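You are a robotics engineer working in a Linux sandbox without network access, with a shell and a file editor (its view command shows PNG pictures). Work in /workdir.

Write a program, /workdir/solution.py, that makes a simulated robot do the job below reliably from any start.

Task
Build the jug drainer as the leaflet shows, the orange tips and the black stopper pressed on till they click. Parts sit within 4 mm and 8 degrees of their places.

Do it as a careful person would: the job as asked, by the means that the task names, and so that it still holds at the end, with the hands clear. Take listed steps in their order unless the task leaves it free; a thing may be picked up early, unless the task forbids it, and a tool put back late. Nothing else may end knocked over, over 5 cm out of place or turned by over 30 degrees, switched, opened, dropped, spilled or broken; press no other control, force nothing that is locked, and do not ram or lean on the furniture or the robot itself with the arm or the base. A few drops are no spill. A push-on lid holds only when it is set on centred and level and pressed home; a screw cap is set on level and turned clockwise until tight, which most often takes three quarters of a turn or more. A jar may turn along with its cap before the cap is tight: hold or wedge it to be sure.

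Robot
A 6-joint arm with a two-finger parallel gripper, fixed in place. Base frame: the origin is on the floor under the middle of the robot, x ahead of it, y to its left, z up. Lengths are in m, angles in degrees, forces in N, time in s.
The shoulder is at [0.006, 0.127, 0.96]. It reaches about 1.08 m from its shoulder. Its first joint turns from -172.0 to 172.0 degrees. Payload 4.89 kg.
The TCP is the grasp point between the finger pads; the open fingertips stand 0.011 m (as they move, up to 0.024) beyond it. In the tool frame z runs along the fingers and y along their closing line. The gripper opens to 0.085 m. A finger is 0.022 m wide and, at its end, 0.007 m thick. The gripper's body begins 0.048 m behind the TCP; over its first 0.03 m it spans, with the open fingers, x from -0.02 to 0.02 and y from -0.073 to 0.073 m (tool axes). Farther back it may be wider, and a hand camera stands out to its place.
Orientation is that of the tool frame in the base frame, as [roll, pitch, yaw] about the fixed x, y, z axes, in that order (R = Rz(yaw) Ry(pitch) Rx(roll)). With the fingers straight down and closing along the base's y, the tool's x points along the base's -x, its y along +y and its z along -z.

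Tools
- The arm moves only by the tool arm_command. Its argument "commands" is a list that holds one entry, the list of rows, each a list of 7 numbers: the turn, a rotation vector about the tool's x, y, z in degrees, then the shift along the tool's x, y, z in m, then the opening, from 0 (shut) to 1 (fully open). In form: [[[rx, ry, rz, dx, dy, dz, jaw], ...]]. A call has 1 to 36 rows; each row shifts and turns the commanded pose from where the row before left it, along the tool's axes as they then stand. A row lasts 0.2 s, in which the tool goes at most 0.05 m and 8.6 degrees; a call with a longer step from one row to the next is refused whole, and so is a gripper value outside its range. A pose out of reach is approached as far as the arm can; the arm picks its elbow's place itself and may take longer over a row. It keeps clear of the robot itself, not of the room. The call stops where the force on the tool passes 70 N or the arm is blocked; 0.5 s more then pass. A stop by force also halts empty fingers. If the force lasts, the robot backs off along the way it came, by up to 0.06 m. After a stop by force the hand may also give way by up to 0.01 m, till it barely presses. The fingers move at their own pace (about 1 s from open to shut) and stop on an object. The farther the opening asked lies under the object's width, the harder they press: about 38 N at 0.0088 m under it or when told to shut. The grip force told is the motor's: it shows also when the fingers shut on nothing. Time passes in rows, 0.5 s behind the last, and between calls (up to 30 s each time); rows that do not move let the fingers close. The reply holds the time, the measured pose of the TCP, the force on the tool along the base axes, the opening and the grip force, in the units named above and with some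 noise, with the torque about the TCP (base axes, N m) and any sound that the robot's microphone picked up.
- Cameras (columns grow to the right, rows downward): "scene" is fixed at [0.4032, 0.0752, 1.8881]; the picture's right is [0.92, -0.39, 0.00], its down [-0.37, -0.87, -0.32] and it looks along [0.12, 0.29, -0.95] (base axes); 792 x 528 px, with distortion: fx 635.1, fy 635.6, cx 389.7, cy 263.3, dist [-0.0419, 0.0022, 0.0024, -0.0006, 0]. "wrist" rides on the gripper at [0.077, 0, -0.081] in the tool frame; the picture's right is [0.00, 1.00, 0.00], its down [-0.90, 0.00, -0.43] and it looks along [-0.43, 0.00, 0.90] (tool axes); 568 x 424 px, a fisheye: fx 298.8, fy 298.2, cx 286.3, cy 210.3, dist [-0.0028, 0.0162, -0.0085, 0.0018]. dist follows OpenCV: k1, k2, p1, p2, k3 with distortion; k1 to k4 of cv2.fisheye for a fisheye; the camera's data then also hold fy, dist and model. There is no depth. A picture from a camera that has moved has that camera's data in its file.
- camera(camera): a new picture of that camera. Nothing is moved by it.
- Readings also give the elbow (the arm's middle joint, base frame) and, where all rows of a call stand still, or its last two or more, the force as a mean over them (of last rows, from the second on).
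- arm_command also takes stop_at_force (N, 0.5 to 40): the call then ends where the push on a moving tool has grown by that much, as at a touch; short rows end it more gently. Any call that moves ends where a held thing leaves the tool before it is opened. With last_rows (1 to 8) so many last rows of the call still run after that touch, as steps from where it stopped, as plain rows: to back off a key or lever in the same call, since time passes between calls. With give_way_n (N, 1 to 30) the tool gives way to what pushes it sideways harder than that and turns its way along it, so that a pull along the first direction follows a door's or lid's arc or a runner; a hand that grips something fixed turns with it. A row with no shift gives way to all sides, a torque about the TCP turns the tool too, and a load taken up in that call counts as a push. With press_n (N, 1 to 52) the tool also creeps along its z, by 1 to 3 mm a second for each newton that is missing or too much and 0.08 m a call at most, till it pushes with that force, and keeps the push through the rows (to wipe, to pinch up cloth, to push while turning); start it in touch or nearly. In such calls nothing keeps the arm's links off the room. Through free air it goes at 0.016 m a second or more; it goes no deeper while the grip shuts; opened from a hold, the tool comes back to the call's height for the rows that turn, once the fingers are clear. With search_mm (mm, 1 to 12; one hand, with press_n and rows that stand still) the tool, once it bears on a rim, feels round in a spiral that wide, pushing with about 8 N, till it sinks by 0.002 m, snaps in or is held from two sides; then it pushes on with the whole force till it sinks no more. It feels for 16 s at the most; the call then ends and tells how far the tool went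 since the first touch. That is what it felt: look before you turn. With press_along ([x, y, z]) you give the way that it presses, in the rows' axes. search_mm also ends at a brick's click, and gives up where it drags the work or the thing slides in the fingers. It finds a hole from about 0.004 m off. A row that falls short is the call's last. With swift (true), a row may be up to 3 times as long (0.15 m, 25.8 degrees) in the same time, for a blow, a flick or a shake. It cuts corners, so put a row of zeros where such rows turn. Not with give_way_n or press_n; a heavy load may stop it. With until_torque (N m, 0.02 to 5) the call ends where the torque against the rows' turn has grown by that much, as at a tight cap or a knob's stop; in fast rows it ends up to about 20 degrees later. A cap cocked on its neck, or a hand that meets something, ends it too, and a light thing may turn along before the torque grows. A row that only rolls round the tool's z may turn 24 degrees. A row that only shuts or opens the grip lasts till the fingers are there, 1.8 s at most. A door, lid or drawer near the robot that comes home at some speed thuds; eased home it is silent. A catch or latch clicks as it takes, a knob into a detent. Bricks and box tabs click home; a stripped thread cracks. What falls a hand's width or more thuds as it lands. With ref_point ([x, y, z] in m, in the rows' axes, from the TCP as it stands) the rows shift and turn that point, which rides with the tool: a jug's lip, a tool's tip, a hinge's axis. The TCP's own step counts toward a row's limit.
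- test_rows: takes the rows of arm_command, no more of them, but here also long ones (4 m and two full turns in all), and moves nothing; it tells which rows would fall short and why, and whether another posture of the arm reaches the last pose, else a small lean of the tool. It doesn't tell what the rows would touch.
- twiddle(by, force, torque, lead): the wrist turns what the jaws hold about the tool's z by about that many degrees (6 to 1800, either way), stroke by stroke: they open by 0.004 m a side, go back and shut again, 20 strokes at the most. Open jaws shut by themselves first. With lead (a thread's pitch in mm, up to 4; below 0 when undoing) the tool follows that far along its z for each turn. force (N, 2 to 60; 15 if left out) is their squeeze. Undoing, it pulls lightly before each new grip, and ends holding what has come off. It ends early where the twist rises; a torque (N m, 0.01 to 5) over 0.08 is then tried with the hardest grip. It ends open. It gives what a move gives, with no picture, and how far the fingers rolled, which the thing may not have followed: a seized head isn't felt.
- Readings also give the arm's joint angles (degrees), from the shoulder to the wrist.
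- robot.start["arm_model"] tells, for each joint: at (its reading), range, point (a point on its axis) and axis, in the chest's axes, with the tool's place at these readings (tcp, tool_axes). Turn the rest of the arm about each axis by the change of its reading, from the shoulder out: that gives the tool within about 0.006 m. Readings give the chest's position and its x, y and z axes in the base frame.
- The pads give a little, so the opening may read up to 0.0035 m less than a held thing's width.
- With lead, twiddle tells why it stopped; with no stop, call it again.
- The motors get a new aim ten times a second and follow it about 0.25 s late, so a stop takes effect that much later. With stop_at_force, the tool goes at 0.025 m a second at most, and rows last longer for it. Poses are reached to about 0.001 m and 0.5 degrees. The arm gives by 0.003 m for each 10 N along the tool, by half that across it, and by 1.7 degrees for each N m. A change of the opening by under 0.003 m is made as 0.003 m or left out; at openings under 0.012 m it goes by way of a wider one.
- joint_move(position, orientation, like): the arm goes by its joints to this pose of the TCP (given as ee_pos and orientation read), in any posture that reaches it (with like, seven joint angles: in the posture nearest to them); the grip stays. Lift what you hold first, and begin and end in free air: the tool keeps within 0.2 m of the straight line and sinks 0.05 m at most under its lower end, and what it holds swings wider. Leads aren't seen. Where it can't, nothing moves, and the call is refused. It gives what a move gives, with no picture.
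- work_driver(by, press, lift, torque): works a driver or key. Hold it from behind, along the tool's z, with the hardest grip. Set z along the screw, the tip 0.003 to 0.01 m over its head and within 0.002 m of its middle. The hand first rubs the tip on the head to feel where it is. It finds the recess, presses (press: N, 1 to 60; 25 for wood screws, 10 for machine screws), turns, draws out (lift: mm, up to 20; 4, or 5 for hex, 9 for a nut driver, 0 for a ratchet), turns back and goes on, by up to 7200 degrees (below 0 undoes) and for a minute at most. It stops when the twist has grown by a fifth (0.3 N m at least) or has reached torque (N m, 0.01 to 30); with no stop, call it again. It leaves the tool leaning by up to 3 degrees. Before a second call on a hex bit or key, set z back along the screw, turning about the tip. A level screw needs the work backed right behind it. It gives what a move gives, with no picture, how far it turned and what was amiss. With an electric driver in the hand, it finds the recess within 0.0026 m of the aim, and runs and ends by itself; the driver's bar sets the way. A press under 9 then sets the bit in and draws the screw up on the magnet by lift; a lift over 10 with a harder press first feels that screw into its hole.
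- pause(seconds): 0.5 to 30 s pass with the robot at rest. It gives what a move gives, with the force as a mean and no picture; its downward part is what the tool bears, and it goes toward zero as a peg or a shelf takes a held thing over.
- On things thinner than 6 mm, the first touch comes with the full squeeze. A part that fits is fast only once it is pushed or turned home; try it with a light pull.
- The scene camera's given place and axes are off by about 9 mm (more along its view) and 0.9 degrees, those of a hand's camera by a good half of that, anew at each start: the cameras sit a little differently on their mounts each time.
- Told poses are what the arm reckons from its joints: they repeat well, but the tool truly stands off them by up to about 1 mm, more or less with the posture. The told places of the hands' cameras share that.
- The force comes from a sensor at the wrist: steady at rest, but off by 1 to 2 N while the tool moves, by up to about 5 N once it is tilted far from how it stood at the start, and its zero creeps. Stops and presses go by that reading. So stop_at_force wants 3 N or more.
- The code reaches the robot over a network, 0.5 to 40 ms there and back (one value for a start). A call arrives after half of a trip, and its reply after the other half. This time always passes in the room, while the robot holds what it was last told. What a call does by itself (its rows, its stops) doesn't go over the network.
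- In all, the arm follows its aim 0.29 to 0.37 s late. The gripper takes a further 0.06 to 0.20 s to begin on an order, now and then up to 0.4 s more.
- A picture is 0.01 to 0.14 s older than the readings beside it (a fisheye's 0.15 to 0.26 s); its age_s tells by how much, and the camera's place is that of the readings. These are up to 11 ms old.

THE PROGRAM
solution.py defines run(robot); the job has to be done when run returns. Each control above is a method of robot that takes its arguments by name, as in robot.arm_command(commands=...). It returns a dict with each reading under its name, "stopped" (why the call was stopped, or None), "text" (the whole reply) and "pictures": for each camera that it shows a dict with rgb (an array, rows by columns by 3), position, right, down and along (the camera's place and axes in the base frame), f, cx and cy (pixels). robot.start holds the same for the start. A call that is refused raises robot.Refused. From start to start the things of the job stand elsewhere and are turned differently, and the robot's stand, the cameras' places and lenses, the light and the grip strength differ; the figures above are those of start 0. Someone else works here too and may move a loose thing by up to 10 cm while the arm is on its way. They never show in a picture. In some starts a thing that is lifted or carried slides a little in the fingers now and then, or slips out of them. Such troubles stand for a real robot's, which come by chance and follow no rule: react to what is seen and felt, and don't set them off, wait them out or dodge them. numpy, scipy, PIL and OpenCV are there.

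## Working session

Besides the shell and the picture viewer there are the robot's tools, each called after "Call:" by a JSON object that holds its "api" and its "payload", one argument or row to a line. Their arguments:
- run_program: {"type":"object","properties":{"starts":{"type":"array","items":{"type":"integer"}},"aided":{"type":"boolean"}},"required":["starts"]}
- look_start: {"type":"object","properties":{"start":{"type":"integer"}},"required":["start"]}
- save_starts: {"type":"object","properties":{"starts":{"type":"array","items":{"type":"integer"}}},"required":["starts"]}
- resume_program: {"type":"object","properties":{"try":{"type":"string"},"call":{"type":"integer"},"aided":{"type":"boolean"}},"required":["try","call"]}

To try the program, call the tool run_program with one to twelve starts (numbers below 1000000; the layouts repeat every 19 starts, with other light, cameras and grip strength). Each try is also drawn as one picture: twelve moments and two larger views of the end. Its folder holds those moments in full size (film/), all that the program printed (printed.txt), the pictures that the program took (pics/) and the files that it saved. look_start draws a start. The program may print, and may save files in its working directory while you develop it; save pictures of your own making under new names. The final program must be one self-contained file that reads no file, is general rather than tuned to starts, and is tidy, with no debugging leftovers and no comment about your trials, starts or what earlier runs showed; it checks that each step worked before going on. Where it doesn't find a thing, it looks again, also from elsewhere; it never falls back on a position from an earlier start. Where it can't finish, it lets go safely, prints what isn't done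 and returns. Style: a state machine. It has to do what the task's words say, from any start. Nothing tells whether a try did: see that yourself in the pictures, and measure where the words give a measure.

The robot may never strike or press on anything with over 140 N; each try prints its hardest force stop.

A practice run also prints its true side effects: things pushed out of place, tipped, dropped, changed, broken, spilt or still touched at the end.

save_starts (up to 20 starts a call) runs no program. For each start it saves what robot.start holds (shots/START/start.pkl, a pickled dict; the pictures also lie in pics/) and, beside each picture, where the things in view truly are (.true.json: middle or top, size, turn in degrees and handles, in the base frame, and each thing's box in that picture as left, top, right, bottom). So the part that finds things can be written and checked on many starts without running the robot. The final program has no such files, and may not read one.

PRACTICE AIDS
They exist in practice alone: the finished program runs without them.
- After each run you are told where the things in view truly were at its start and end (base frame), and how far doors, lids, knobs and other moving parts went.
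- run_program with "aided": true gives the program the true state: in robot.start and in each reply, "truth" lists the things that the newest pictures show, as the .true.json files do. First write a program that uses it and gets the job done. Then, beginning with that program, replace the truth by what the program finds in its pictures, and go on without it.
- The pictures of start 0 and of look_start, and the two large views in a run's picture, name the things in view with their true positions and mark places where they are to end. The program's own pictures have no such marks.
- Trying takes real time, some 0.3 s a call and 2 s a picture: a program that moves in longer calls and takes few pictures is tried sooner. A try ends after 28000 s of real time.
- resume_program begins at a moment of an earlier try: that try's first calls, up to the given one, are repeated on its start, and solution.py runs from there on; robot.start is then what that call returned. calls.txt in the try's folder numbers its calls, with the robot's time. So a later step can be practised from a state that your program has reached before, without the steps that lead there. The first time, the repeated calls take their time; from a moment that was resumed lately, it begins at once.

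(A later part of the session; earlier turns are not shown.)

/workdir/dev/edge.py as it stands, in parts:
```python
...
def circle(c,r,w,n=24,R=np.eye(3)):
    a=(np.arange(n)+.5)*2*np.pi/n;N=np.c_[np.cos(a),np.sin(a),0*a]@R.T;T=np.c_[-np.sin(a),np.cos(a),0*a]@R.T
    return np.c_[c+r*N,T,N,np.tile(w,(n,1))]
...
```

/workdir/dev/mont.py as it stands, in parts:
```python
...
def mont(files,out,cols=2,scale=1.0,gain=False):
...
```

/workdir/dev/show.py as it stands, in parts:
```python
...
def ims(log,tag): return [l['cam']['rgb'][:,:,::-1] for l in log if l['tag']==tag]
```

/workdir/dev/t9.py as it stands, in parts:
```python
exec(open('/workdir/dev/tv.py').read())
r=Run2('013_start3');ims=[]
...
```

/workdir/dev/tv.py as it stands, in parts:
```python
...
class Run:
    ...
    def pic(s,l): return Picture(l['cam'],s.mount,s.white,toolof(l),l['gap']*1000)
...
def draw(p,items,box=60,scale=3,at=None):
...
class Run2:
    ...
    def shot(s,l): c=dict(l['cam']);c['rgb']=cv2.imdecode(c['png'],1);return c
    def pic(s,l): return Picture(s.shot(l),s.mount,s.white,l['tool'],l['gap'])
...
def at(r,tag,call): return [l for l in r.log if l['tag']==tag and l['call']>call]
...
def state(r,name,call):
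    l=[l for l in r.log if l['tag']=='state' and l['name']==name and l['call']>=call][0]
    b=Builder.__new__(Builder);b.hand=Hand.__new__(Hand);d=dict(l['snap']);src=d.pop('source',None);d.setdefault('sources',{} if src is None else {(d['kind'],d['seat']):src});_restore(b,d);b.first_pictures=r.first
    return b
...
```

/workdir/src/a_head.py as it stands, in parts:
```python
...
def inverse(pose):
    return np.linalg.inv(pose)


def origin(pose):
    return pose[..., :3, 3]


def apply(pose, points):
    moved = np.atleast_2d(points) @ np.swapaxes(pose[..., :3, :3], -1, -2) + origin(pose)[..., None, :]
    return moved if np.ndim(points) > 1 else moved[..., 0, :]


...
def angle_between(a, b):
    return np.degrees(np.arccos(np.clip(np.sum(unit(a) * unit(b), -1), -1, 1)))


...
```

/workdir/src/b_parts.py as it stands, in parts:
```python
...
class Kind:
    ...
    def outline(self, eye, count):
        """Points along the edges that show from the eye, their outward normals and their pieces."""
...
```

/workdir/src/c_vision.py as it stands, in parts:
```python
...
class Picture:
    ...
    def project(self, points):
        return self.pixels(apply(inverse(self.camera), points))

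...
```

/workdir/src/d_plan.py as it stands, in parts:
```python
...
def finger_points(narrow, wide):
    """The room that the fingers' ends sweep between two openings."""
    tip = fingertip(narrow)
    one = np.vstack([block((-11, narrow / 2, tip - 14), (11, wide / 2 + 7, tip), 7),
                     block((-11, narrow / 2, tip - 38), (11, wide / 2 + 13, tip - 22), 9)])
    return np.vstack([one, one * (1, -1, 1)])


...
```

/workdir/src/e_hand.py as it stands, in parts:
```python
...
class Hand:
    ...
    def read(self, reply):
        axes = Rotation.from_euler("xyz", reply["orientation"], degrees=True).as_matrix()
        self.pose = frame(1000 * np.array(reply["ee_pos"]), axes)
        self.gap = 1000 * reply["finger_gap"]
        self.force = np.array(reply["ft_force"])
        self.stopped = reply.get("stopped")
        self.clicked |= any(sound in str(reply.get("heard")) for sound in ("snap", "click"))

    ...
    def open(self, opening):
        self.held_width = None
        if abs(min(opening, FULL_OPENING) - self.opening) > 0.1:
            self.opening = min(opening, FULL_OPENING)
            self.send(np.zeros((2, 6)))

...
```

```bash
cd /workdir && for s in 1 2 4 7 11; do echo "== $s"; python dev/v.py 014_start$s 40; done
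```

```text
== 1

post 0: |PICK40 c0.4T w 16 lean 15->15 gap 16.0 [-1.6 0. 117.9] |CARRY47 |ALIGN50 slip [-0.3 -0. -1.3] [0.1 0.1 -0. ] goal z 849.8 |INSER52 F z 848.3 > 54 {P8, } {} [-2.3, -2.0, 9.0] z 848.2 |VERIF57 [117.9 44.8 93.2] tilt 1 ERR [0. 0.5 -1.3]/ 0 seat 0
post 1: |LOCAT63 [-373.5 82. 82.2] tilt 0 ERR [-0.5 -1.1 -1.3]/ 0 |PICK67 c0.4T w 16 lean 15->15 gap 15.7 [-1.6 0. 117.8] |CARRY74 |ALIGN77 slip [-0. -0. 0.1] [0.1 0.6 -0. ] goal z 848.2 |INSER79 F z 846.5 > 81 {P8, } {} [-0.7, -0.1, 8.0] z 846.5 |VERIF84 [0. 45.3 93.1] tilt 0 ERR [-0.3 -0.5 -1.4]/ 0 seat 1
post 2: |LOCAT90 [-459.4 84.9 84. ] tilt 0 ERR [0. -0. 0.5]/ 0 |PICK94 c0.4T w 16 lean 15->15 gap 15.7 [-1.6 -0. 119.1] |CARRY101 |ALIGN104 slip [0.1 -0. 0. ] [-0. 0.2 0. ] goal z 849.6 |INSER106 F z 849.7 > 108 {P8, } {} [-1.0, -1.4, 8.2] z 849.7 |VERIF111 [-118. 46.1 93.3] tilt 0 ERR [-0.5 -0.2 -1.2]/ 0 seat 2
collar 0: ok; collar 1: ok; collar 2: ok; orange tip 0: |LOCAT203 [-292.2 -64.5 20. ] tilt 0 ERR [-0.8 -0.2 0.5]/ 0 |PICK209 c0.6T w 24 lean 0->0 gap 20.9 [-0. 0. 25.] |CARRY216 |ALIGN219 slip [-0. 0. 0.] [-0. 0.2 -0. ] goal z 895.4 |INSER221 F z 902.4 > 223 {P30, } {'snap'} [-0.7, -0.6, 19.0] z 881.6 |VERIF226 [118.3 44.4 169.8] tilt 0 ERR [0. 0. -0.7]/ 1 seat 0
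orange tip 1: |LOCAT232 [-378.1 -61.4 18.7] tilt 1 ERR [-0.1 -0.1 -0.8]/ 0 |PICK236 c0.8T w 24 lean 1->0 gap 21.2 [-0. 0. 25.4] |CARRY243 |ALIGN246 slip [-0.2 -0. 1.7] [-0. 1.9 0. ] goal z 894.1 |INSER248 F z 901.5 > 250 {P30, } {'snap'} [-0.7, -0.1, 17.6] z 880.5 |VERIF253 [0.1 45.4 169.9] tilt 0 ERR [-0.2 -0.4 -0.6]/ 0 seat 1
orange tip 2: |LOCAT259 [-464.3 -58.8 18.9] tilt 3 ERR [0. -0.1 -0.6]/ 0 |PICK263 c0.8T w 24 lean 3->0 gap 21.2 [-0. -0. 26.4] |CARRY270 |ALIGN273 slip [0. -0. 0.3] [0. 0.5 -0. ] goal z 896.6 |INSER275 F z 902.6 > 277 {P30, } {'snap'} [-0.6, -1.1, 17.1] z 880.9 |VERIF280 [-117.9 46.3 170.1] tilt 1 ERR [-0.3 -0.1 -0.4]/ 1 seat 2
hoop 0: |LOCAT286 [227.3 -74.1 54.5] tilt 1 ERR [-1. -0.8 1. ]/ 0 |PICK290 c0.2T w 58 lean 1->0 gap 57.6 [-0. 0. 72.6] |CARRY297 |ALIGN300 slip [-0.1 -0. 0.7] [0. -0.3 0. ] goal z 802.4 |INSER302 F z 802.5 > 304 {P8, } {} [-1.8, -2.2, 8.6] z 802.5 |VERIF307 [-155.3 -52.5 64.6] tilt 0 ERR [0.1 0. 0.1]/ 0 seat 0
hoop 1: |LOCAT312 [287. -78.2 54.5] tilt 0 ERR [-0.2 0.3 1. ]/ 0 |PICK316 c0.1T w 58 lean 0->0 gap 57.6 [-0. 0. 73.2] |CARRY323 |ALIGN326 slip [-0.2 -0. 0.9] [0. 0.2 0. ] goal z 802.9 |INSER328 F z 803.6 > 330 {P8, } {} [-1.1, -2.4, 9.0] z 803.6 |VERIF333 [-118.5 -52.3 64.7] tilt 0 ERR [0.2 0.2 0.2]/ 0 seat 1
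hoop 2: |LOCAT338 [346.9 -82.7 54.5] tilt 0 ERR [-0.6 -0.1 1. ]/ 0 |PICK342 c0.1T w 58 lean 0->0 gap 57.6 [0. -0. 73.9] |CARRY349 |ALIGN352 slip [0. -0. 0.2] [0.1 -0. 0. ] goal z 804.2 |INSER354 F z 804.3 > 356 {P8, } {} [-1.3, -1.5, 8.0] z 804.2 |VERIF359 [-81.7 -52.8 65. ] tilt 0 ERR [-0.1 -0. 0.5]/ 0 seat 2
stopper 0: |LOCAT364 [469.9 -134.6 11.5] tilt 86 |PICK368 c5.2F w 24 lean 26->30 gap 21.2 [-15.1 0. 19.1] |SET_D375
stopper 0: |LOCAT381 [562.7 -0.8 9.5] tilt 0 |PICK386 c0.5T w 24 lean 0->0 gap 21.2 [-0. 0. 25.] |CARRY393 |ALIGN396 slip [-0. 0. 0.1] [-0. 0.4 0. ] goal z 755.5 |INSER398 F z 764.3 > 400 {P10, S4} {'sank', went: [-0.0008, -0.0005, -0.0088], 'snap'} [0.1, -1.0, 1.1] z 755.3 |VERIF403 [147. -54.6 28.8] tilt 5 seat 0
drain disc 0: |LOCAT408 [464. -69.1 21.4] tilt 22 ERR [-0.7 -0.8 0.9]/ 23 |PICK412 c0.5T w 11 lean 22->0 gap 12.1 [-0.2 0. 30.3] |CARRY419 > 420 {} {'the held thing left the tool'} [-0.6, -1.4, 0.8] z 804.4 EXC Slipped err [767.9 14.4 804.4] self.carry_to(shift((self.kind.entry - self.kind.let_go + 20) * Z) @ s |RECOV420 |SEEK423 [504.5 -75.8 4.4] tilt 4 ERR [1.7 -1.1 -8.1]/ 0
drain disc 0: |LOCAT431 [502.6 -74.8 14.7] tilt 5 ERR [0.9 0.8 2.2]/ 0 |PICK435 c0.3T w 11 lean 5->0 gap 12.1 [-0. -0. 30.6] |CARRY442 |ALIGN445 slip [-0.1 0. 1.6] [0. 1. -0.] goal z 759.5 |INSER447 F z 767.4 > 449 {P10, S4} {'sank', went: [0.0002, -0.0024, -0.0009]} [-0.7, -0.5, 1.6] z 761.7 > 451 {P8, } {} [-1.0, -0.4, 7.1] z 761.4 |VERIF454 [-12.5 -52.6 33.7] tilt 4 ERR [0.7 1.2 1.2]/ 0 seat 0
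spoon holder 0: |LOCAT459 [247.4 31.2 44. ] tilt 0 ERR [-0.3 0.2 0.5]/ 0 |PICK463 c0.2T w 52 lean 0->0 gap 52.0 [-0. -0. 58.8] |CARRY470 |ALIGN473 slip [0. 0. -0.3] [-0. -0.1 0. ] goal z 789.7 |INSER475 F z 800.2 > 477 {P8, } {} [-5.1, 2.0, 6.3] z 789.0 |VERIF480 [76. -55. 54.6] tilt 0 ERR [-0.6 -0.1 0.1]/ 0 seat 0
divider 0: |LOCAT485 [339.6 26. 54. ] tilt 3 ERR [2.5 0.3 0.5]/ 3 |PICK489 c0.3T w 45 lean 3->0 gap 44.8 [0. -0. 89.] |CARRY496 |ALIGN499 slip [0.4 0. -0.5] [-0.1 -1.2 -0. ] goal z 823.9 |INSER503 F z 823.9 > 505 {P8, } {} [-0.8, -1.5, 8.0] z 823.7 |VERIF508 [76.2 -55.4 67.3] tilt 1 ERR [0.3 0.5 -1.2]/ 1 seat 0
divider 0: |INSPE513
== 2

post 0: |PICK40 c0.4T w 16 lean 15->15 gap 16.0 [-1.6 0. 117.6] |CARRY47 |ALIGN50 slip [-0.1 -0.1 -0.1] [0.1 -0.1 -0. ] goal z 848.6 |INSER52 F z 848.5 > 54 {P8, } {} [-0.9, 0.4, 7.7] z 848.4 |VERIF57 [118.4 44.4 93.2] tilt 0 ERR [-0.5 0.1 -0.8]/ 0 seat 0
post 1: |LOCAT63 [-389.3 34.3 82.2] tilt 0 ERR [-0.7 -1. -0.9]/ 0 |PICK67 c0.3T w 16 lean 15->15 gap 15.6 [-1.6 -0. 118.6] |CARRY74 > 76 {} {'the held thing left the tool'} [-0.3, 0.4, -0.3] z 894.6 EXC Slipped err [454.2 650.2 894.6] self.carry_to(shift((self.kind.entry - self.kind.let_go + 20) * Z) @ s |RECOV76 |SEEK79 [-187.9 10.9 30.8] tilt 74 ERR [-0.5 -1.1 0.7]/ 76
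post 1: |LOCAT93 [-188.9 11.6 29.7] tilt 76 ERR [-0.7 0.2 -0.4]/ 76 |PICK99 F z 764.0 EXC Blocked err [428.5 619.9 764. ] raise Blocked |BACK_104
post 1: |LOCAT105 [-188.9 11.5 29.6] tilt 76 ERR [-0.7 0.1 -0.4]/ 76 |PICK113 F z 765.3 EXC Blocked err [427.7 622. 765.3] raise Blocked |BACK_118
post 1: |LOCAT119 [-188.6 11.7 29.8] tilt 76 ERR [-0.4 0. -0.2]/ 76 |PICK127 c2.3T w 16 lean 53->23 gap 16.0 [-8. -0. 130.4] |CARRY134 |ALIGN137 slip [-0.5 -0.1 -1.2] [0.1 0.1 -0. ] goal z 862.6 |INSER139 F z 859.5 > 141 {P8, } {} [-1.2, 0.1, 8.1] z 859.4 |VERIF144 [0.2 45.1 93.1] tilt 0 ERR [-0.2 -0.4 -1. ]/ 0 seat 1
post 2: |LOCAT150 [-475.1 28.9 84. ] tilt 1 ERR [-0.2 -1. 0.9]/ 0 |PICK154 c0.4T w 16 lean 16->15 gap 15.6 [-1.6 0. 117.8] |CARRY161 |ALIGN164 slip [0. -0. 0.] [0. 0.2 -0. ] goal z 848.7 |INSER166 F z 848.6 > 168 {P8, } {} [-0.5, -2.2, 6.2] z 848.6 |VERIF171 [-117.6 45.6 93.1] tilt 0 ERR [0.3 -0.4 -1. ]/ 0 seat 2
collar 0: |LOCAT177 [-299.6 -30.5 14. ] tilt 0 ERR [-0.8 -0.5 0.9]/ 0 |PICK181 c0.8T w 52 lean 0->0 gap 51.5 [0. 0. 22.5] |CARRY188 > 189 {} {'the held thing left the tool'} [0.7, -0.4, 0.1] z 853.1 EXC Slipped err [300.7 707.6 853.1] self.carry_to(shift((self.kind.entry - self.kind.let_go + 20) * Z) @ s |RECOV189 |SEEK192 [-299. -31.4 17.2] tilt 7 ERR [-0.1 -0.5 4.1]/ 0
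collar 0: ok; collar 1: ok; collar 2: ok; orange tip 0: |LOCAT282 [-295.3 -103.8 18.4] tilt 2 ERR [-0.7 -0.5 -0.7]/ 0 |PICK288 c1.0T w 24 lean 2->0 gap 19.9 [0. -0. 28.6] |CARRY295 |ALIGN298 slip [0. 0. 1.7] [-0. 0.4 -0. ] goal z 897.9 |INSER300 F z 904.2 > 302 {P30, } {'snap'} [0.2, -1.1, 29.5] z 897.3 |VERIF305 [118.2 44.4 170. ] tilt 1 ERR [-0.7 -0.8 -0.1]/ 0 seat 0
orange tip 1: |LOCAT310 [-381.2 -109.3 20. ] tilt 0 ERR [-0.3 -0.6 0.9]/ 0 |PICK314 c0.6T w 24 lean 0->0 gap 19.9 [0. 0. 25.2] |CARRY321 |ALIGN324 slip [0.2 0. 1.3] [-0. -1.4 0. ] goal z 894.8 |INSER326 F z 902.4 > 328 {P30, } {'snap'} [-0.2, -0.7, 30.9] z 894.9 |VERIF331 [0.2 44.6 170.3] tilt 1 ERR [-0.5 -0.9 0.3]/ 1 seat 1
orange tip 2: |LOCAT336 [-466.8 -114.5 20. ] tilt 0 ERR [-0.5 -0.6 0.9]/ 0 |PICK340 c0.6T w 24 lean 0->0 gap 19.9 [-0. -0. 24.4] |CARRY347 |ALIGN350 slip [0. 0. 0.1] [-0. 0.2 -0. ] goal z 895.3 |INSER352 F z 901.6 > 354 {P30, } {'snap'} [0.0, -1.3, 29.9] z 894.4 |VERIF357 [-118. 45.5 169.9] tilt 1 ERR [-0. -0.2 -0.2]/ 1 seat 2
hoop 0: |LOCAT362 [236. -60.5 54.5] tilt 0 ERR [-1.2 -0.4 1.4]/ 0 |PICK366 c0.2T w 58 lean 0->0 gap 57.7 [-0. 0. 72.9] |CARRY373 |ALIGN376 slip [-0.1 -0. -0.1] [0. 0. 0.] goal z 803.9 |INSER378 F z 804.0 > 380 {P8, } {} [-3.5, -2.4, 7.9] z 804.0 |VERIF383 [-155.1 -53.1 65.2] tilt 0 ERR [-0.7 -1.1 1.1]/ 0 seat 0
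hoop 1: |LOCAT388 [296.1 -61.5 54.5] tilt 0 ERR [-0.2 -0.3 1.4]/ 0 |PICK392 c0.2T w 58 lean 0->0 gap 57.7 [0. 0. 74.8] |CARRY399 |ALIGN402 slip [0.3 -0. -6.1] [0.1 -1. 0. ] goal z 811.8 |INSER404 F z 814.3 > 406 {P8, } {} [-3.5, -2.4, 7.8] z 814.2 |VERIF409 [-120.4 -52.8 65.3] tilt 2 ERR [-0.4 0.1 0.3]/ 3 seat 1
hoop 2: |LOCAT414 [355.7 -63.8 54.5] tilt 0 ERR [-0.5 -0.8 1.4]/ 0 |PICK418 c0.2T w 58 lean 0->0 gap 57.7 [0. -0. 74.4] |CARRY425 > 427 {} {'the held thing left the tool'} [0.1, -1.0, 0.4] z 842.5 EXC Slipped err [470.7 499.3 842.5] self.carry_to(shift((self.kind.entry - self.kind.let_go + 20) * Z) @ s |RECOV427 |SEEK430 [45.8 -41. 37.1] tilt 95 ERR [-0.4 -1.1 2. ]/ 93
hoop 2: |LOCAT438 [45.3 -40.6 34.7] tilt 92 ERR [-0.5 -0.5 -0.3]/ 93 |PICK444 c10.7F w 58 lean 2->2 gap 57.7 [-14.7 0. 64.6] |SET_D451 F z 730.8
hoop 2: |LOCAT457 [599.1 -5.3 4.6] tilt 89 ERR [-4.2 -3.2 0.6]/ 88 |PICK464 > 470 {} {'the held thing left the tool'} [-1.1, 0.3, 1.7] z 736.0 EXC Blocked err [927.2 104.5 735.9] raise Blocked |BACK_471
hoop 2: |LOCAT472 [620.4 -15.2 4.6] tilt 89 ERR [-3.5 -2.4 0.5]/ 88 |PICK479 c6.2T w 58 lean 29->60 gap 57.7 [19.8 0. 75.8] |CARRY486 |ALIGN489 slip [3.6 -0. -2.2] [0. 0. 0.] goal z 810.9 |INSER491 F z 808.5 > 493 {P8, } {} [0.0, -2.9, 7.0] z 808.3 |VERIF496 [-83.4 -53.1 65.6] tilt 3 ERR [-0.9 -0.6 0.5]/ 3 seat 2
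stopper 0: |LOCAT501 [446.1 -95.4 18.5] tilt 0 |PICK505 c0.5T w 24 lean 0->0 gap 20.3 [0. 0. 25.8] |CARRY512 |ALIGN515 slip [-0. -0. 1.3] [0. -0.3 -0. ] goal z 755.5 |INSER517 F z 757.6 > 519 {P30, } {'snap'} [-7.3, -3.5, 28.6] z 755.4 |VERIF522 [147.5 -54.5 28.8] tilt 5 seat 0
drain disc 0: |LOCAT527 [475. -30.7 20.8] tilt 20 ERR [0.3 -0.5 1.7]/ 20 |PICK531 c0.5T w 11 lean 20->0 gap 11.7 [-0.2 0. 30.5] |CARRY538 |ALIGN541 slip [0.1 0. -5.8] [0. 0.2 0. ] goal z 767.2 |INSER543 F z 769.2 > 545 {P8, } {} [3.7, 0.8, 6.7] z 768.3 |VERIF548 [-10.9 -53.5 33.8] tilt 2 ERR [0.2 -1.1 1.8]/ 0 seat 0
spoon holder 0: |LOCAT553 [250.9 45.3 44. ] tilt 0 ERR [-0.8 -0.6 0.9]/ 0 |PICK559 c0.2T w 52 lean 0->0 gap 51.9 [0. 0. 57.8] |CARRY566 |ALIGN569 slip [0. -0. 0.3] [0. 0.4 0. ] goal z 788.4 |INSER571 F z 788.9 > 573 {P8, } {} [-0.8, -0.1, 9.2] z 788.6 |VERIF576 [75.8 -54.7 54.9] tilt 0 ERR [-0.4 -0.2 0.9]/ 0 seat 0
divider 0: |LOCAT581 [343.6 46.2 54. ] tilt 3 ERR [3.3 0.4 0.9]/ 3 |PICK585 c0.4T w 45 lean 3->0 gap 45.2 [-0. 0. 89.6] |CARRY592 |ALIGN595 slip [0.1 0. 0.2] [-0.1 -0.1 0. ] goal z 824.3 |INSER597 F z 888.5 |ALIGN599 slip [0.2 0. 0.1] [-0.1 -1. 0. ] goal z 824.4 |INSER601 F z 825.0 > 603 {P8, } {} [-1.2, 1.6, 7.0] z 824.7 |VERIF606 [75.7 -55.1 67.8] tilt 1 ERR [-0.7 -0.4 -0.3]/ 0 seat 0
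divider 0: |INSPE611
== 4

post 0: |PICK40 c0.4T w 16 lean 15->15 gap 15.8 [-1.6 0. 117.9] |CARRY47 |ALIGN50 slip [0.2 0. 1.4] [-0. 1. 0.] goal z 847.0 |INSER54 F z 846.5 > 56 {P8, } {} [-0.1, 0.2, 6.8] z 846.5 |VERIF59 [118.1 44.9 93.8] tilt 1 ERR [0.2 -0.3 -0.8]/ 0 seat 0
post 1: |LOCAT65 [-381.5 77.4 81.6] tilt 0 ERR [-0.2 0.2 -1.9]/ 0 |PICK69 c0.4T w 16 lean 15->15 gap 15.8 [-1.6 0. 117.4] |CARRY76 |ALIGN79 slip [-0.8 0. -2.8] [-0. 0. 0.] goal z 850.8 |INSER81 F z 845.6 > 83 {P8, } {} [-0.1, 0.3, 7.4] z 845.5 |VERIF86 [-0.4 45.6 92.4] tilt 0 ERR [0.4 0.3 -2.2]/ 0 seat 1
post 2: |LOCAT92 [-466.7 86.3 81.8] tilt 0 ERR [-0.1 -0.7 -1.7]/ 0 |PICK96 c0.4T w 16 lean 15->15 gap 15.5 [-1.6 -0. 118.5] |CARRY103 |ALIGN106 slip [0. 0. 0.1] [-0.1 0. 0. ] goal z 848.9 |INSER108 F z 846.8 > 110 {P8, } {} [-0.6, 0.4, 7.3] z 846.6 |VERIF113 [-117.9 45.7 93.3] tilt 0 ERR [-0.2 -0.2 -1.3]/ 0 seat 2
collar 0: ok; collar 1: |LOCAT145 [-388.7 7.2 14. ] tilt 0 ERR [-0.9 -0.7 0.5]/ 0 |PICK151 EXC Blocked err [249. 645.1 742.1] raise Blocked |BACK_158
collar 1: |LOCAT159 [-388.7 7.2 14. ] tilt 0 ERR [-54.9 37.3 0.5]/ 0 |SEEK164 [-322.3 16.6 15.1] tilt 10 ERR [0.4 -0.7 1.6]/ 0
collar 1: ok; collar 2: ok; orange tip 0: |LOCAT225 [-311.1 -75.4 20. ] tilt 0 ERR [-0.5 -0. 0.5]/ 0 |PICK231 c0.6T w 24 lean 0->0 gap 20.5 [-0. 0. 24.8] |CARRY238 |ALIGN241 slip [-0. -0. -0.2] [0. -0.2 0. ] goal z 895.5 |INSER243 F z 901.5 > 245 {P30, } {'snap'} [-0.3, 0.2, 23.8] z 887.6 |VERIF248 [117.8 44.9 170.3] tilt 1 ERR [0. -0.1 -0.2]/ 1 seat 0
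orange tip 1: |LOCAT254 [-396.7 -66.5 20. ] tilt 0 ERR [-0.6 -0.7 0.5]/ 0 |PICK258 c0.6T w 24 lean 0->0 gap 20.5 [-0. -0. 23.6] |CARRY265 |ALIGN268 slip [-0. 0. -0.3] [0. -0.1 0. ] goal z 894.3 |INSER270 F z 901.1 > 272 {P30, } {'snap'} [-0.1, -0.1, 20.8] z 882.1 |VERIF275 [0.2 44.8 170.2] tilt 1 ERR [-0.8 -0.7 -0.3]/ 1 seat 1
orange tip 2: |LOCAT281 [-482.1 -57.1 20. ] tilt 0 ERR [-0.2 -0.1 0.5]/ 0 |PICK285 c0.6T w 24 lean 0->0 gap 20.9 [0. 0. 25.] |CARRY292 |ALIGN295 slip [-0. 0. 0.1] [-0. 0.4 -0. ] goal z 895.3 |INSER297 F z 902.3 > 299 {P30, } {'snap'} [-0.5, 0.2, 20.4] z 883.9 |VERIF302 [-117.9 45.5 169.9] tilt 2 ERR [-0.4 -0.5 -0.6]/ 0 seat 2
hoop 0: |LOCAT308 [236. -73.9 54.5] tilt 0 ERR [-0.1 -0.5 1. ]/ 0 |PICK312 c0.1T w 58 lean 0->0 gap 57.6 [-0. -0. 74.8] |CARRY319 |ALIGN322 slip [-0.2 -0. -0.3] [0. 0.5 0. ] goal z 805.5 |INSER324 F z 805.5 > 326 {P8, } {} [0.6, 0.2, 7.8] z 805.1 |VERIF329 [-155. -53.9 64.8] tilt 0 ERR [0.1 -0.6 0.3]/ 0 seat 0
hoop 1: |LOCAT334 [295.8 -77.6 54.5] tilt 0 ERR [-0.4 -0.7 1. ]/ 0 |PICK338 c0.1T w 58 lean 0->0 gap 57.6 [0. 0. 73.3] |CARRY345 |ALIGN348 slip [-0. -0. 0.4] [0. 0.8 -0. ] goal z 803.3 |INSER350 F z 803.7 > 352 {P8, } {} [-1.6, -0.3, 7.3] z 803.5 |VERIF355 [-117.9 -53.4 65.2] tilt 0 ERR [-0.2 -0.4 0.7]/ 0 seat 1
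hoop 2: |LOCAT361 [355.2 -79.5 54.5] tilt 1 ERR [0.1 0.8 1. ]/ 0 |PICK365 c0.1T w 58 lean 1->0 gap 57.6 [-0. 0. 73.8] |CARRY372 |ALIGN375 slip [0.2 0. 0.3] [-0. 0. -0.] goal z 804.0 |INSER377 F z 804.4 > 379 {P8, } {} [-2.3, -0.9, 7.6] z 804.3 |VERIF382 [-84.1 -53.3 65.2] tilt 4 ERR [-0.3 -0.1 -0.3]/ 4 seat 2
stopper 0: |LOCAT387 [401.6 -144.9 13.3] tilt 27 |PICK391 c1.0T w 24 lean 27->0 gap 20.9 [-0.3 -0. 26. ] |CARRY398 |ALIGN401 slip [-0. -0. 0.2] [-0. 0.6 0. ] goal z 756.3 |INSER403 F z 757.9 > 405 {P30, } {'snap'} [-6.8, -0.9, 30.8] z 754.0 |VERIF408 [147.9 -54.1 29.3] tilt 1 seat 0
drain disc 0: |LOCAT413 [514. -90.5 13. ] tilt 0 ERR [-0.3 0.5 0.5]/ 0 |PICK417 c0.3T w 11 lean 0->0 gap 11.9 [-0. -0. 30.3] |CARRY424 |ALIGN427 slip [-0.1 -0. -1.8] [0. -0.4 0. ] goal z 762.6 |INSER429 F z 760.7 > 431 {P8, } {} [0.4, 0.2, 7.3] z 760.6 |VERIF434 [-11.6 -54.3 33.6] tilt 2 ERR [0.6 -0.8 1.1]/ 0 seat 0
spoon holder 0: |LOCAT439 [253.6 30.6 44. ] tilt 0 ERR [-0.5 -0.3 0.5]/ 0 |PICK443 c0.2T w 52 lean 0->0 gap 51.8 [0. -0. 60.] |CARRY450 |ALIGN453 slip [0.1 0. -1.2] [-0. -0.1 -0. ] goal z 791.7 |INSER455 F z 790.7 > 457 {P8, } {} [-1.3, -0.2, 7.1] z 790.4 |VERIF460 [75.9 -54.2 55. ] tilt 0 ERR [-0.8 0.1 0.4]/ 0 seat 0
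divider 0: |LOCAT465 [346.4 28.9 54. ] tilt 3 ERR [3.8 0.7 0.4]/ 4 |PICK469 c0.3T w 45 lean 3->0 gap 44.6 [-0. 0. 89.6] |CARRY476 |ALIGN479 slip [0.2 0. -1.1] [-0.1 -0.7 0. ] goal z 825.2 |INSER481 F z 888.3 |ALIGN483 slip [0.1 0. -0.3] [-0.2 -0.4 0. ] goal z 824.4 |INSER485 F z 888.0 > 487 {P10, S4} {'sank', went: [0.0007, -0.0012, -0.0639]} [-0.6, 0.1, 1.6] z 824.0 > 489 {P8, } {} [-2.0, -0.4, 7.3] z 823.7 |VERIF492 [76.5 -53.7 67.5] tilt 1 ERR [-0.1 0.1 -1. ]/ 1 seat 0
divider 0: |INSPE497
== 7

post 0: |PICK40 c0.4T w 16 lean 15->15 gap 16.0 [-1.6 0. 118. ] |CARRY47 |ALIGN50 slip [-0. -0. -0.] [0.1 -0. -0. ] goal z 848.5 |INSER52 F z 848.4 > 54 {P8, } {} [-0.6, -0.2, 6.9] z 848.3 |VERIF57 [118.2 44.3 93.9] tilt 1 ERR [-0.3 0.6 -0.6]/ 0 seat 0
post 1: |LOCAT63 [-351. 61. 84.] tilt 0 ERR [0. 0.6 0.5]/ 0 |PICK67 c0.4T w 16 lean 15->15 gap 15.5 [-1.6 -0. 119. ] |CARRY74 |ALIGN77 slip [-0.1 -0. -0. ] [0.1 0.5 -0. ] goal z 849.5 |INSER79 F z 849.4 > 81 {P8, } {} [-1.5, -0.7, 8.9] z 849.3 |VERIF84 [0.4 45.1 94.2] tilt 1 ERR [-0.7 0.8 -0.3]/ 0 seat 1
post 2: |LOCAT90 [-436.8 57.3 84. ] tilt 0 ERR [0.3 0.2 0.5]/ 0 |PICK94 c0.4T w 16 lean 15->15 gap 16.0 [-1.6 -0. 118.7] |CARRY101 |ALIGN104 slip [-0. -0. -0.1] [0.1 -0. -0. ] goal z 849.2 |INSER106 F z 850.3 > 108 {P8, } {} [-1.2, -1.7, 8.9] z 850.1 |VERIF111 [-117.4 46. 93.4] tilt 0 ERR [-0. 0.1 -1.1]/ 0 seat 2
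collar 0: ok; collar 1: |LOCAT145 [-348. -8.8 14. ] tilt 0 ERR [0.2 0.8 0.5]/ 0 |PICK151 EXC Blocked err [141.5 692.7 744. ] raise Blocked |BACK_158
collar 1: |LOCAT159 [-348. -8.8 14. ] tilt 0 ERR [64.2 -57.2 0.5]/ 0 |SEEK164 [-258.9 -13.6 17.8] tilt 11 ERR [-0.6 0.9 4.3]/ 0
collar 1: ok; collar 2: ok; orange tip 0: |LOCAT226 [-258.9 -79.3 20. ] tilt 0 ERR [0.2 0.1 0.5]/ 0 |PICK232 c0.6T w 24 lean 0->0 gap 20.4 [-0. -0. 24.7] |CARRY239 |ALIGN242 slip [0. -0. 0.1] [0.1 0.1 -0. ] goal z 895.2 |INSER246 F z 902.0 > 248 {P30, } {'snap'} [0.0, -0.1, 20.2] z 882.6 |VERIF251 [118.5 43.8 170.7] tilt 1 ERR [-0.5 0. 0.2]/ 1 seat 0
orange tip 1: |LOCAT257 [-344.9 -82.8 20. ] tilt 0 ERR [-0.5 0.9 0.5]/ 0 |PICK261 c0.6T w 24 lean 0->0 gap 20.4 [0. -0. 26.1] |CARRY268 |ALIGN271 slip [-1.2 -0. 0.1] [0.1 6.9 0. ] goal z 896.5 |INSER273 F z 902.7 > 275 {P30, } {'snap'} [0.0, -0.7, 20.1] z 884.3 |VERIF278 [0.7 44.7 170.6] tilt 2 ERR [-0.8 0.3 0.1]/ 0 seat 1
orange tip 2: |LOCAT284 [-430.8 -86.5 20. ] tilt 0 ERR [-0.3 0.5 0.5]/ 0 |PICK288 c0.6T w 24 lean 0->0 gap 20.8 [0. 0. 25.3] |CARRY295 |ALIGN298 slip [0. 0. -1.3] [0. 0.4 0. ] goal z 897.1 |INSER300 F z 901.8 > 302 {P30, } {'snap'} [-0.3, -0.3, 18.2] z 880.9 |VERIF305 [-117.7 45.8 170.5] tilt 0 ERR [-0.4 0.1 0. ]/ 1 seat 2
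hoop 0: |LOCAT311 [230.7 -75.1 54.5] tilt 1 ERR [-0.9 -0.4 1. ]/ 0 |PICK315 c0.2T w 58 lean 1->0 gap 57.5 [0. -0. 73.8] |CARRY322 |ALIGN325 slip [-0.1 -0. 0.2] [0. 0.5 -0. ] goal z 804.1 |INSER327 F z 804.0 > 329 {P8, } {} [-1.6, -1.9, 9.8] z 803.8 |VERIF332 [-154.9 -53. 65.7] tilt 0 ERR [-0.2 -0.2 1.2]/ 0 seat 0
hoop 1: |LOCAT338 [291.2 -75.1 54.5] tilt 1 ERR [-0.8 0.1 1. ]/ 0 |PICK342 c0.2T w 58 lean 1->0 gap 57.5 [-0. -0. 73.1] |CARRY349 |ALIGN352 slip [-0. -0. 1.5] [0. -0. 0.] goal z 802.1 |INSER354 F z 803.8 > 356 {P8, } {} [-1.2, -1.7, 7.3] z 803.7 |VERIF359 [-118.3 -52.8 65.2] tilt 0 ERR [0. 0.3 0.8]/ 0 seat 1
hoop 2: |LOCAT365 [351. -75.8 54.5] tilt 1 ERR [-0.7 -0.3 1. ]/ 0 |PICK369 c0.2T w 58 lean 1->0 gap 57.5 [0. -0. 73.6] |CARRY376 |ALIGN379 slip [0.1 -0. 0.3] [0. -0.1 -0. ] goal z 803.9 |INSER381 F z 803.8 > 383 {P8, } {} [-0.7, -1.4, 7.7] z 803.7 |VERIF386 [-81. -53.6 65.7] tilt 0 ERR [0. 0.5 1.2]/ 0 seat 2
stopper 0: |LOCAT392 [446.6 -143. 9.5] tilt 0 |PICK396 F z 742.2 EXC Blocked err [614.9 41.8 742.2] raise Blocked |BACK_401
stopper 0: |LOCAT402 [446.3 -143. 9.5] tilt 0 |PICK407 c0.7T w 24 lean 0->0 gap 21.2 [-0. -0. 25.5] |CARRY414 |ALIGN417 slip [-0. 0. 1.2] [0. -0.5 0. ] goal z 754.8 |INSER419 F z 757.2 > 421 {P30, } {'snap'} [-7.4, -4.1, 29.2] z 754.8 |VERIF424 [147.7 -54.8 29.4] tilt 5 seat 0
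drain disc 0: |LOCAT429 [529.7 -32.4 15.4] tilt 5 ERR [0.1 1.3 2.9]/ 0 |PICK433 c0.3T w 11 lean 5->0 gap 12.0 [-0. -0. 30.7] |CARRY440 > 442 {} {'the held thing left the tool', 'thud'} [-0.1, 0.1, -0.3] z 866.2 EXC Slipped err [582.8 215.3 866.2] self.carry_to(shift((self.kind.entry - self.kind.let_go + 20) * Z) @ s |RECOV442 |SEEK445 [387.5 -42.1 23.7] tilt 2 ERR [1. 1. 2.2]/ 0
drain disc 0: |LOCAT453 [387.5 -42.5 23.4] tilt 4 ERR [0.7 0.8 1.9]/ 0 |PICK457 c0.4T w 11 lean 4->0 gap 12.0 [-0. -0. 30.2] |CARRY464 |ALIGN467 slip [-0.1 -0. -1.6] [0. 0.2 -0. ] goal z 762.3 |INSER471 F z 768.9 > 473 {P10, S4} {'sank', went: [0.0003, -0.0005, -0.0059]} [-0.2, -0.4, 0.7] z 761.7 > 475 {P8, } {} [-1.2, -1.4, 7.6] z 761.7 |VERIF478 [-12.4 -53.1 33.8] tilt 1 ERR [0.3 0.8 1.3]/ 0 seat 0
spoon holder 0: |LOCAT483 [243.7 31.5 44. ] tilt 0 ERR [-0.9 0.5 0.5]/ 0 |PICK487 c0.2T w 52 lean 0->0 gap 52.1 [-0. -0. 59.7] |CARRY495 |ALIGN498 slip [0.1 -0. -1.5] [0. 0.2 -0. ] goal z 791.7 |INSER502 F z 789.9 > 504 {P8, } {} [0.8, -3.2, 7.8] z 789.8 |VERIF507 [75.5 -54.8 55.3] tilt 0 ERR [-0.3 -0.1 0.8]/ 0 seat 0
divider 0: |LOCAT512 [336.6 33.3 54. ] tilt 3 ERR [2.6 0.5 0.5]/ 4 |PICK516 c0.4T w 45 lean 3->0 gap 45.1 [-0. 0. 90.1] |CARRY523 |ALIGN526 slip [0.2 -0. 0.2] [-0.1 -1.2 0. ] goal z 824.4 |INSER530 F z 888.7 |ALIGN532 slip [0.3 -0. 0.1] [-0.1 -1.6 0. ] goal z 824.5 |INSER534 F z 824.4 > 536 {P8, } {} [-0.4, -0.9, 7.5] z 824.2 |VERIF539 [76.2 -54.6 68.6] tilt 1 ERR [0.4 -0.4 0.1]/ 1 seat 0
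divider 0: |INSPE544
== 11

post 0: |PICK40 c0.4T w 16 lean 15->15 gap 16.1 [-1.6 0. 118. ] |CARRY47 |ALIGN50 slip [0.4 -0.1 1.5] [0.1 0.6 -0. ] goal z 847.3 |INSER52 F z 846.9 > 54 {P8, } {} [-2.2, -1.1, 9.3] z 846.8 |VERIF57 [118.4 45.2 93. ] tilt 0 ERR [0.9 -0.6 -1.1]/ 0 seat 0
post 1: |LOCAT63 [-343.4 46.1 82.2] tilt 0 ERR [0.2 -0.8 -1. ]/ 0 |PICK67 c0.4T w 16 lean 15->15 gap 16.1 [-1.6 0. 116.9] |CARRY74 |ALIGN77 slip [0. -0.1 0.2] [0.1 0.7 -0. ] goal z 847.6 |INSER79 F z 845.9 > 81 {P8, } {} [-1.8, -1.1, 8.7] z 845.7 |VERIF84 [0. 45. 93.5] tilt 1 ERR [-0. -0.3 -0.7]/ 0 seat 1
post 2: |LOCAT90 [-429.5 50. 84. ] tilt 0 ERR [0.1 -0.6 0.8]/ 0 |PICK94 c0.4T w 16 lean 15->15 gap 15.6 [-1.6 -0. 118.9] |CARRY101 |ALIGN104 slip [0.4 -0. 1.5] [0. 0.6 -0. ] goal z 848.2 |INSER106 F z 849.6 > 108 {P8, } {} [-1.9, -1.4, 8.3] z 849.5 |VERIF111 [-117.8 45.2 93.1] tilt 0 ERR [0.7 -0.1 -1.1]/ 0 seat 2
collar 0: ok; collar 1: ok; collar 2: ok; orange tip 0: |LOCAT199 [-264.2 -101.4 20. ] tilt 0 ERR [-0.3 -0.8 0.8]/ 0 |PICK205 c0.6T w 24 lean 0->0 gap 20.4 [0. -0. 25.6] |CARRY212 |ALIGN215 slip [0. -0. 0.2] [-0. 0.4 0. ] goal z 896.2 |INSER217 F z 903.0 > 219 {P30, } {'snap'} [-0.7, -0.8, 20.4] z 885.1 |VERIF222 [118. 44.8 169.8] tilt 0 ERR [0.3 -0.6 -0.4]/ 0 seat 0
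orange tip 1: |LOCAT228 [-350.3 -97.8 20. ] tilt 0 ERR [-0.6 0.3 0.8]/ 0 |PICK232 c0.6T w 24 lean 0->0 gap 20.8 [0. -0. 26.2] |CARRY239 |ALIGN242 slip [-0.4 -0. 0.2] [-0. 3. 0.] goal z 896.8 |INSER244 F z 903.2 > 246 {P30, } {'snap'} [0.2, -1.2, 21.4] z 885.9 |VERIF249 [-0. 44.4 170.4] tilt 3 ERR [-0.5 -0.7 0.2]/ 1 seat 1
orange tip 2: |LOCAT254 [-436.1 -94.2 20. ] tilt 0 ERR [0.2 0. 0.8]/ 0 |PICK258 c0.6T w 24 lean 0->0 gap 20.4 [-0. -0. 24.2] |CARRY265 |ALIGN268 slip [0. -0. 0.3] [-0. 0.5 0. ] goal z 894.7 |INSER270 F z 901.9 > 272 {P30, } {'snap'} [-0.9, -0.8, 24.7] z 885.4 |VERIF275 [-118.2 44.2 170.4] tilt 1 ERR [-0.3 -0.4 0.3]/ 1 seat 2
hoop 0: |LOCAT281 [241.1 -47.4 54.5] tilt 1 ERR [-0.8 -0.7 1.3]/ 0 |PICK285 c0.2T w 58 lean 1->0 gap 57.6 [0. -0. 75.2] |CARRY292 |ALIGN295 slip [-0. -0. -0.5] [0. -0.4 0. ] goal z 806.5 |INSER297 F z 805.9 > 299 {P8, } {} [-0.7, -1.8, 7.7] z 805.7 |VERIF302 [-154.7 -53.9 64.8] tilt 0 ERR [0.6 -0.6 0.7]/ 0 seat 0
hoop 1: |LOCAT307 [301.1 -42.4 54.5] tilt 0 ERR [0.3 -0.6 1.3]/ 0 |PICK311 c0.2T w 58 lean 0->0 gap 57.6 [0. -0. 73.9] |CARRY318 |ALIGN321 slip [0.2 -0. -1.1] [0. -0.6 0. ] goal z 805.9 |INSER323 F z 804.6 > 325 {P8, } {} [-0.1, 0.0, 6.6] z 804.5 |VERIF328 [-118.4 -53.8 65. ] tilt 0 ERR [0.1 -0.4 0.8]/ 0 seat 1
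hoop 2: |LOCAT333 [361.2 -37.9 54.5] tilt 1 ERR [0.1 -1. 1.3]/ 0 |PICK337 c0.2T w 58 lean 1->0 gap 57.6 [0. -0. 74.] |CARRY344 |ALIGN347 slip [-0. -0. 1.5] [0. 0.5 0. ] goal z 803.3 |INSER349 F z 804.7 > 351 {P8, } {} [-1.7, -1.9, 7.7] z 804.6 |VERIF354 [-81.6 -53.7 64.9] tilt 0 ERR [0. -0.5 0.7]/ 0 seat 2
stopper 0: |LOCAT359 [508.4 -28.6 8.2] tilt 3 ERR [0.2 -0.4 -1. ]/ 0 |PICK363 c0.6T w 24 lean 3->0 gap 20.8 [-0. 0. 26.4] |CARRY370 |ALIGN373 slip [-0. -0. 1.3] [-0. 0.1 0. ] goal z 755.9 |INSER375 F z 757.4 > 377 {P30, } {'snap'} [-6.3, -2.4, 29.0] z 754.4 |VERIF380 [148. -54. 28.6] tilt 5 seat 0
drain disc 0: |SURVE385
drain disc 0: |LOCAT406 [557.4 37. 13. ] tilt 0 ERR [0.7 -0.5 0.8]/ 0 |PICK410 c0.3T w 11 lean 0->0 gap 11.5 [0. 0. 29.8] |CARRY417 |ALIGN420 slip [0. -0. -1.5] [0. -0.1 0. ] goal z 762.1 |INSER422 F z 767.0 > 424 {P10, S4} {'sank', went: [-0.0003, -0.0008, -0.0057]} [-0.2, -1.0, 2.1] z 760.3 > 426 {P8, } {} [-1.6, -1.6, 7.4] z 760.4 |VERIF429 [-11.9 -54. 34.3] tilt 3 ERR [0.8 -1.2 2.1]/ 0 seat 0
spoon holder 0: |LOCAT434 [244.6 59.2 44. ] tilt 0 ERR [-0.7 -0.4 0.8]/ 0 |PICK440 c0.2T w 52 lean 0->0 gap 85.2 [0. 0. 58.6]
spoon holder 0: |LOCAT442 [244.6 59.2 44. ] tilt 0 ERR [-8.7 51.6 0.8]/ 0 |SEEK446 [288.6 30.3 45. ] tilt 179 ERR [-0.4 -0.4 1.8]/ 0
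spoon holder 0: |LOCAT453 [289. 29.9 44. ] tilt 0 ERR [-0.4 -1. 0.8]/ 0 |PICK457 c0.2T w 52 lean 0->0 gap 52.0 [-0. -0. 59.] |CARRY464 |ALIGN467 slip [-0.2 -0. 0.5] [-0. 2.3 0. ] goal z 789.3 |INSER471 F z 801.1 > 473 {P8, } {} [5.2, 2.8, 0.5] z 797.6 |VERIF476 [75.5 -54.4 54.6] tilt 0 ERR [0.4 -0. 0.5]/ 0 seat 0
divider 0: |LOCAT481 [337.9 69.4 54. ] tilt 3 ERR [3.8 -0.5 0.8]/ 3 |PICK485 c0.4T w 45 lean 3->0 gap 45.1 [0. -0. 88.5] |CARRY492 |ALIGN495 slip [0.1 0. -1.3] [-0.1 -0.6 -0. ] goal z 824.7 |INSER497 F z 840.9 > 499 {P8, } {} [1.1, 2.2, 2.3] z 828.8 |VERIF502 [76.1 -54.5 68. ] tilt 1 ERR [0.7 0.4 -0.2]/ 0 seat 0
divider 0: |INSPE507
```

```bash
cd /workdir && export OMP_NUM_THREADS=1 OPENBLAS_NUM_THREADS=1 && cat dev/mont.py dev/show.py && cat > dev/p.py <<'E'
# show logged pictures: run call1 call2 ...
exec(open('/workdir/dev/tv.py').read())
r=Run2(sys.argv[1]);ims=[]
for c in sys.argv[2:]:
    l=[l for l in r.log if l['tag']!='state' and l['call']>=int(c)][0]
    im=r.shot(l)['rgb'][:,:,::-1].copy();cv2.putText(im,'%d %s'%(l['call'],l['tag']),(5,18),0,.6,(0,0,255),2);ims.append(cv2.resize(im,(568,424)))
while len(ims)%2: ims.append(ims[0]*0)
cv2.imwrite('/workdir/view/a.png',np.vstack([np.hstack(ims[i:i+2]) for i in range(0,len(ims),2)]))
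E
python dev/p.py 014_start8 105 112 123 125
```

```text
import cv2,numpy as np,sys
def mont(files,out,cols=2,scale=1.0,gain=False):
    ims=[]
    for f in files:
        im=cv2.imread(f) if isinstance(f,str) else f
        if gain: im=np.clip(im*(230/np.percentile(im,99)),0,255).astype(np.uint8)
        if scale!=1: im=cv2.resize(im,None,fx=scale,fy=scale,interpolation=cv2.INTER_AREA if scale<1 else cv2.INTER_CUBIC)
        ims.append(im)
    h=max(i.shape[0] for i in ims);w=max(i.shape[1] for i in ims)
    rows=(len(ims)+cols-1)//cols
    M=np.zeros((rows*h,cols*w,3),np.uint8)
    for k,i in enumerate(ims):
        M[k//cols*h:k//cols*h+i.shape[0],k%cols*w:k%cols*w+i.shape[1]]=i
    cv2.imwrite(out,M)
import sys,pickle,glob,numpy as np,cv2
sys.path.insert(0,'/workdir/dev')
from mont import mont
def L(run): return pickle.load(open(glob.glob(f'/workdir/runs/*_start{run}/log.pkl')[-1] if isinstance(run,int) else f'/workdir/runs/{run}/log.pkl','rb'))
def ims(log,tag): return [l['cam']['rgb'][:,:,::-1] for l in log if l['tag']==tag]
```

View /workdir/view/a.png

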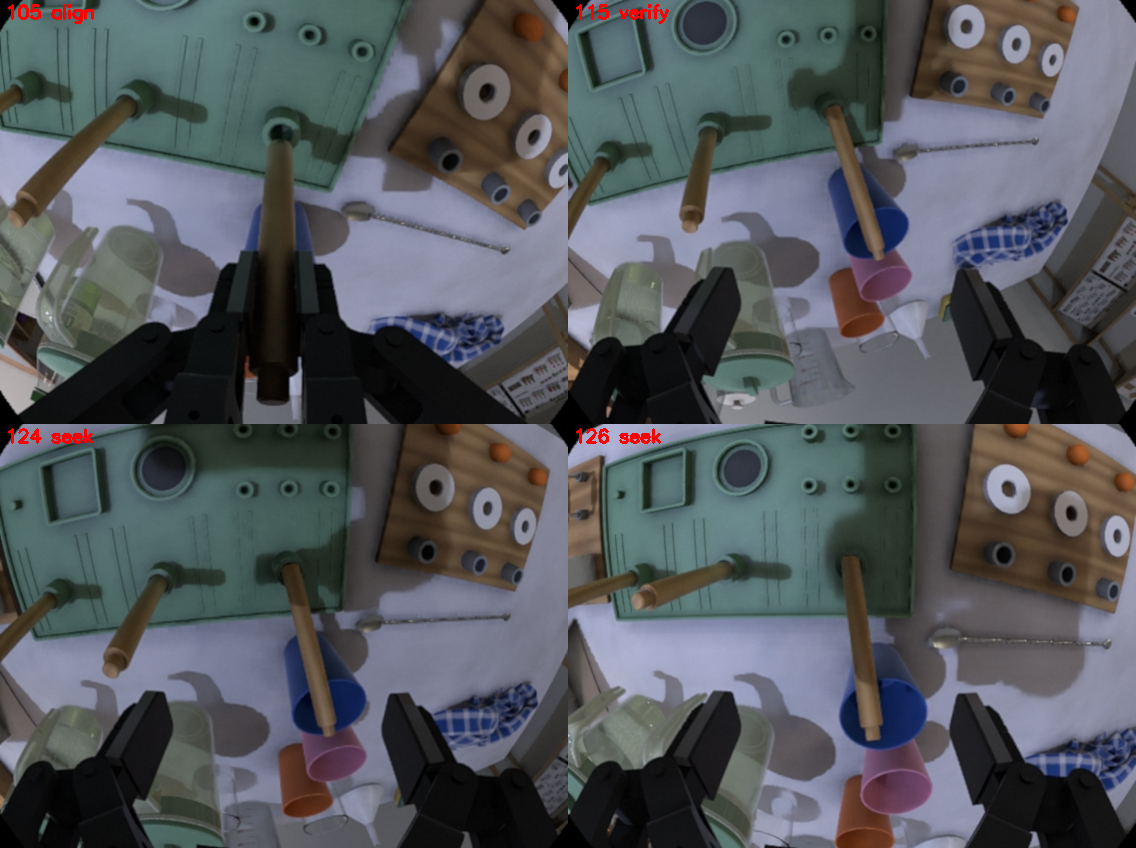

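```bash
cd /workdir && export OMP_NUM_THREADS=1 OPENBLAS_NUM_THREADS=1 && cat > dev/t12.py <<'E'
exec(open('/workdir/dev/tv.py').read())
ims=[]
for name,call in (('014_start2',99),('014_start2',113),('014_start7',396),('014_start2',464)):
    r=Run2(name);b=state(r,'back_off',call);p=b.plan;tool=b.shunned[-1]
    print(name,call,b.kind.name,'cost %.1f'%p.cost,'grip',origin(p.grip),'lean %.0f'%angle_between(tool[:3,2],-Z),'tool kit',apply(inverse(b.kit),origin(tool)),'stopped at',apply(inverse(b.kit),origin(b.hand.pose)),b.hand.force,'y',b.kit[:3,:3].T@tool[:3,1],'z',b.kit[:3,:3].T@tool[:3,2])
    l=at(r,'pick',call)[0];pic=r.pic(l);im=draw(pic,[(b.kind,p.start)],box=110,scale=2.5)
    o=np.clip(((lambda P:(P.min(0)+P.max(0))/2)(pic.project(apply(p.start,b.kind.outline(origin(inverse(p.start)@pic.camera),int(max(60,2*b.kind.radius)))[0])))).astype(int),110,np.array([840,480])-110)-110
    for q in (pic.project(apply(tool,finger_points(p.width+13,p.width+13)))-o)*2.5: cv2.circle(im,(int(q[0]),int(q[1])),1,(0,255,255),-1)
    ims.append(im)
mont(ims,'/workdir/view/a.png',2)
E
python dev/t12.py; grep -n -A8 "PICK call 396" runs/014_start7/o.txt;  sed -n 396,402p runs/014_start7/calls.txt | cut -c1-250
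```

```text
014_start2 99 post cost 2.0 grip [ -6.55   0.   120.53] lean 38 tool kit [-147.44    1.48   47.21] stopped at [-147.35    0.9    53.07] [ 1.6 -0.7  0.2] y [ 0.26  0.97 -0.  ] z [-0.6   0.16 -0.79]
014_start2 113 post cost 2.4 grip [ -9.72   0.   119.46] lean 23 tool kit [-148.84    1.44   50.11] stopped at [-149.42    1.79   54.37] [ 0.8 -0.7  0.2] y [ 0.26  0.97 -0.  ] z [-0.38  0.1  -0.92]
014_start7 396 stopper cost 0.6 grip [ 0.    0.   25.16] lean 0 tool kit [ 446.15 -143.21   25.16] stopped at [ 446.28 -141.82   31.68] [ 0.3 -0.1  0.5] y [-0.98  0.22 -0.  ] z [ 0.  0. -1.]
014_start2 464 hoop cost 6.2 grip [19.38  0.   75.79] lean 29 tool kit [569.4    1.98  24.75] stopped at [569.82   1.3   24.97] [-1.5  0.2  0.4] y [ 0.24  0.97 -0.01] z [ 0.46 -0.13 -0.88]
228:PICK call 396 t=678 stopper 0
229-   lag [0.8 1.1 0.1] 40.0
230-   > 401 {'stop_at_force': 5} {'stopped': "stopped in row 10: the force on the tool changed by as much as was asked; the commanded pose now lies on the row's line, as far along as the tool got"} [0.3, -0.1, 0.5] z 742.2
231-   EXC Blocked err [614.9  41.8 742.2] raise Blocked
232-BACK_OFF call 401 t=687 stopper 0
233-CHOOSE call 402 t=689 stopper 0
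234-LOCATE call 402 t=689 stopper 0
235-   [ 446.3 -143.     9.5] tilt 0  seat None
236-PICK call 407 t=696 stopper 0
396 678.5 s camera
397 681.5 s arm_command
398 681.5 s camera
399 683.5 s arm_command
400 684.7 s arm_command
401 687.2 s arm_command
402 689.4 s arm_command
```

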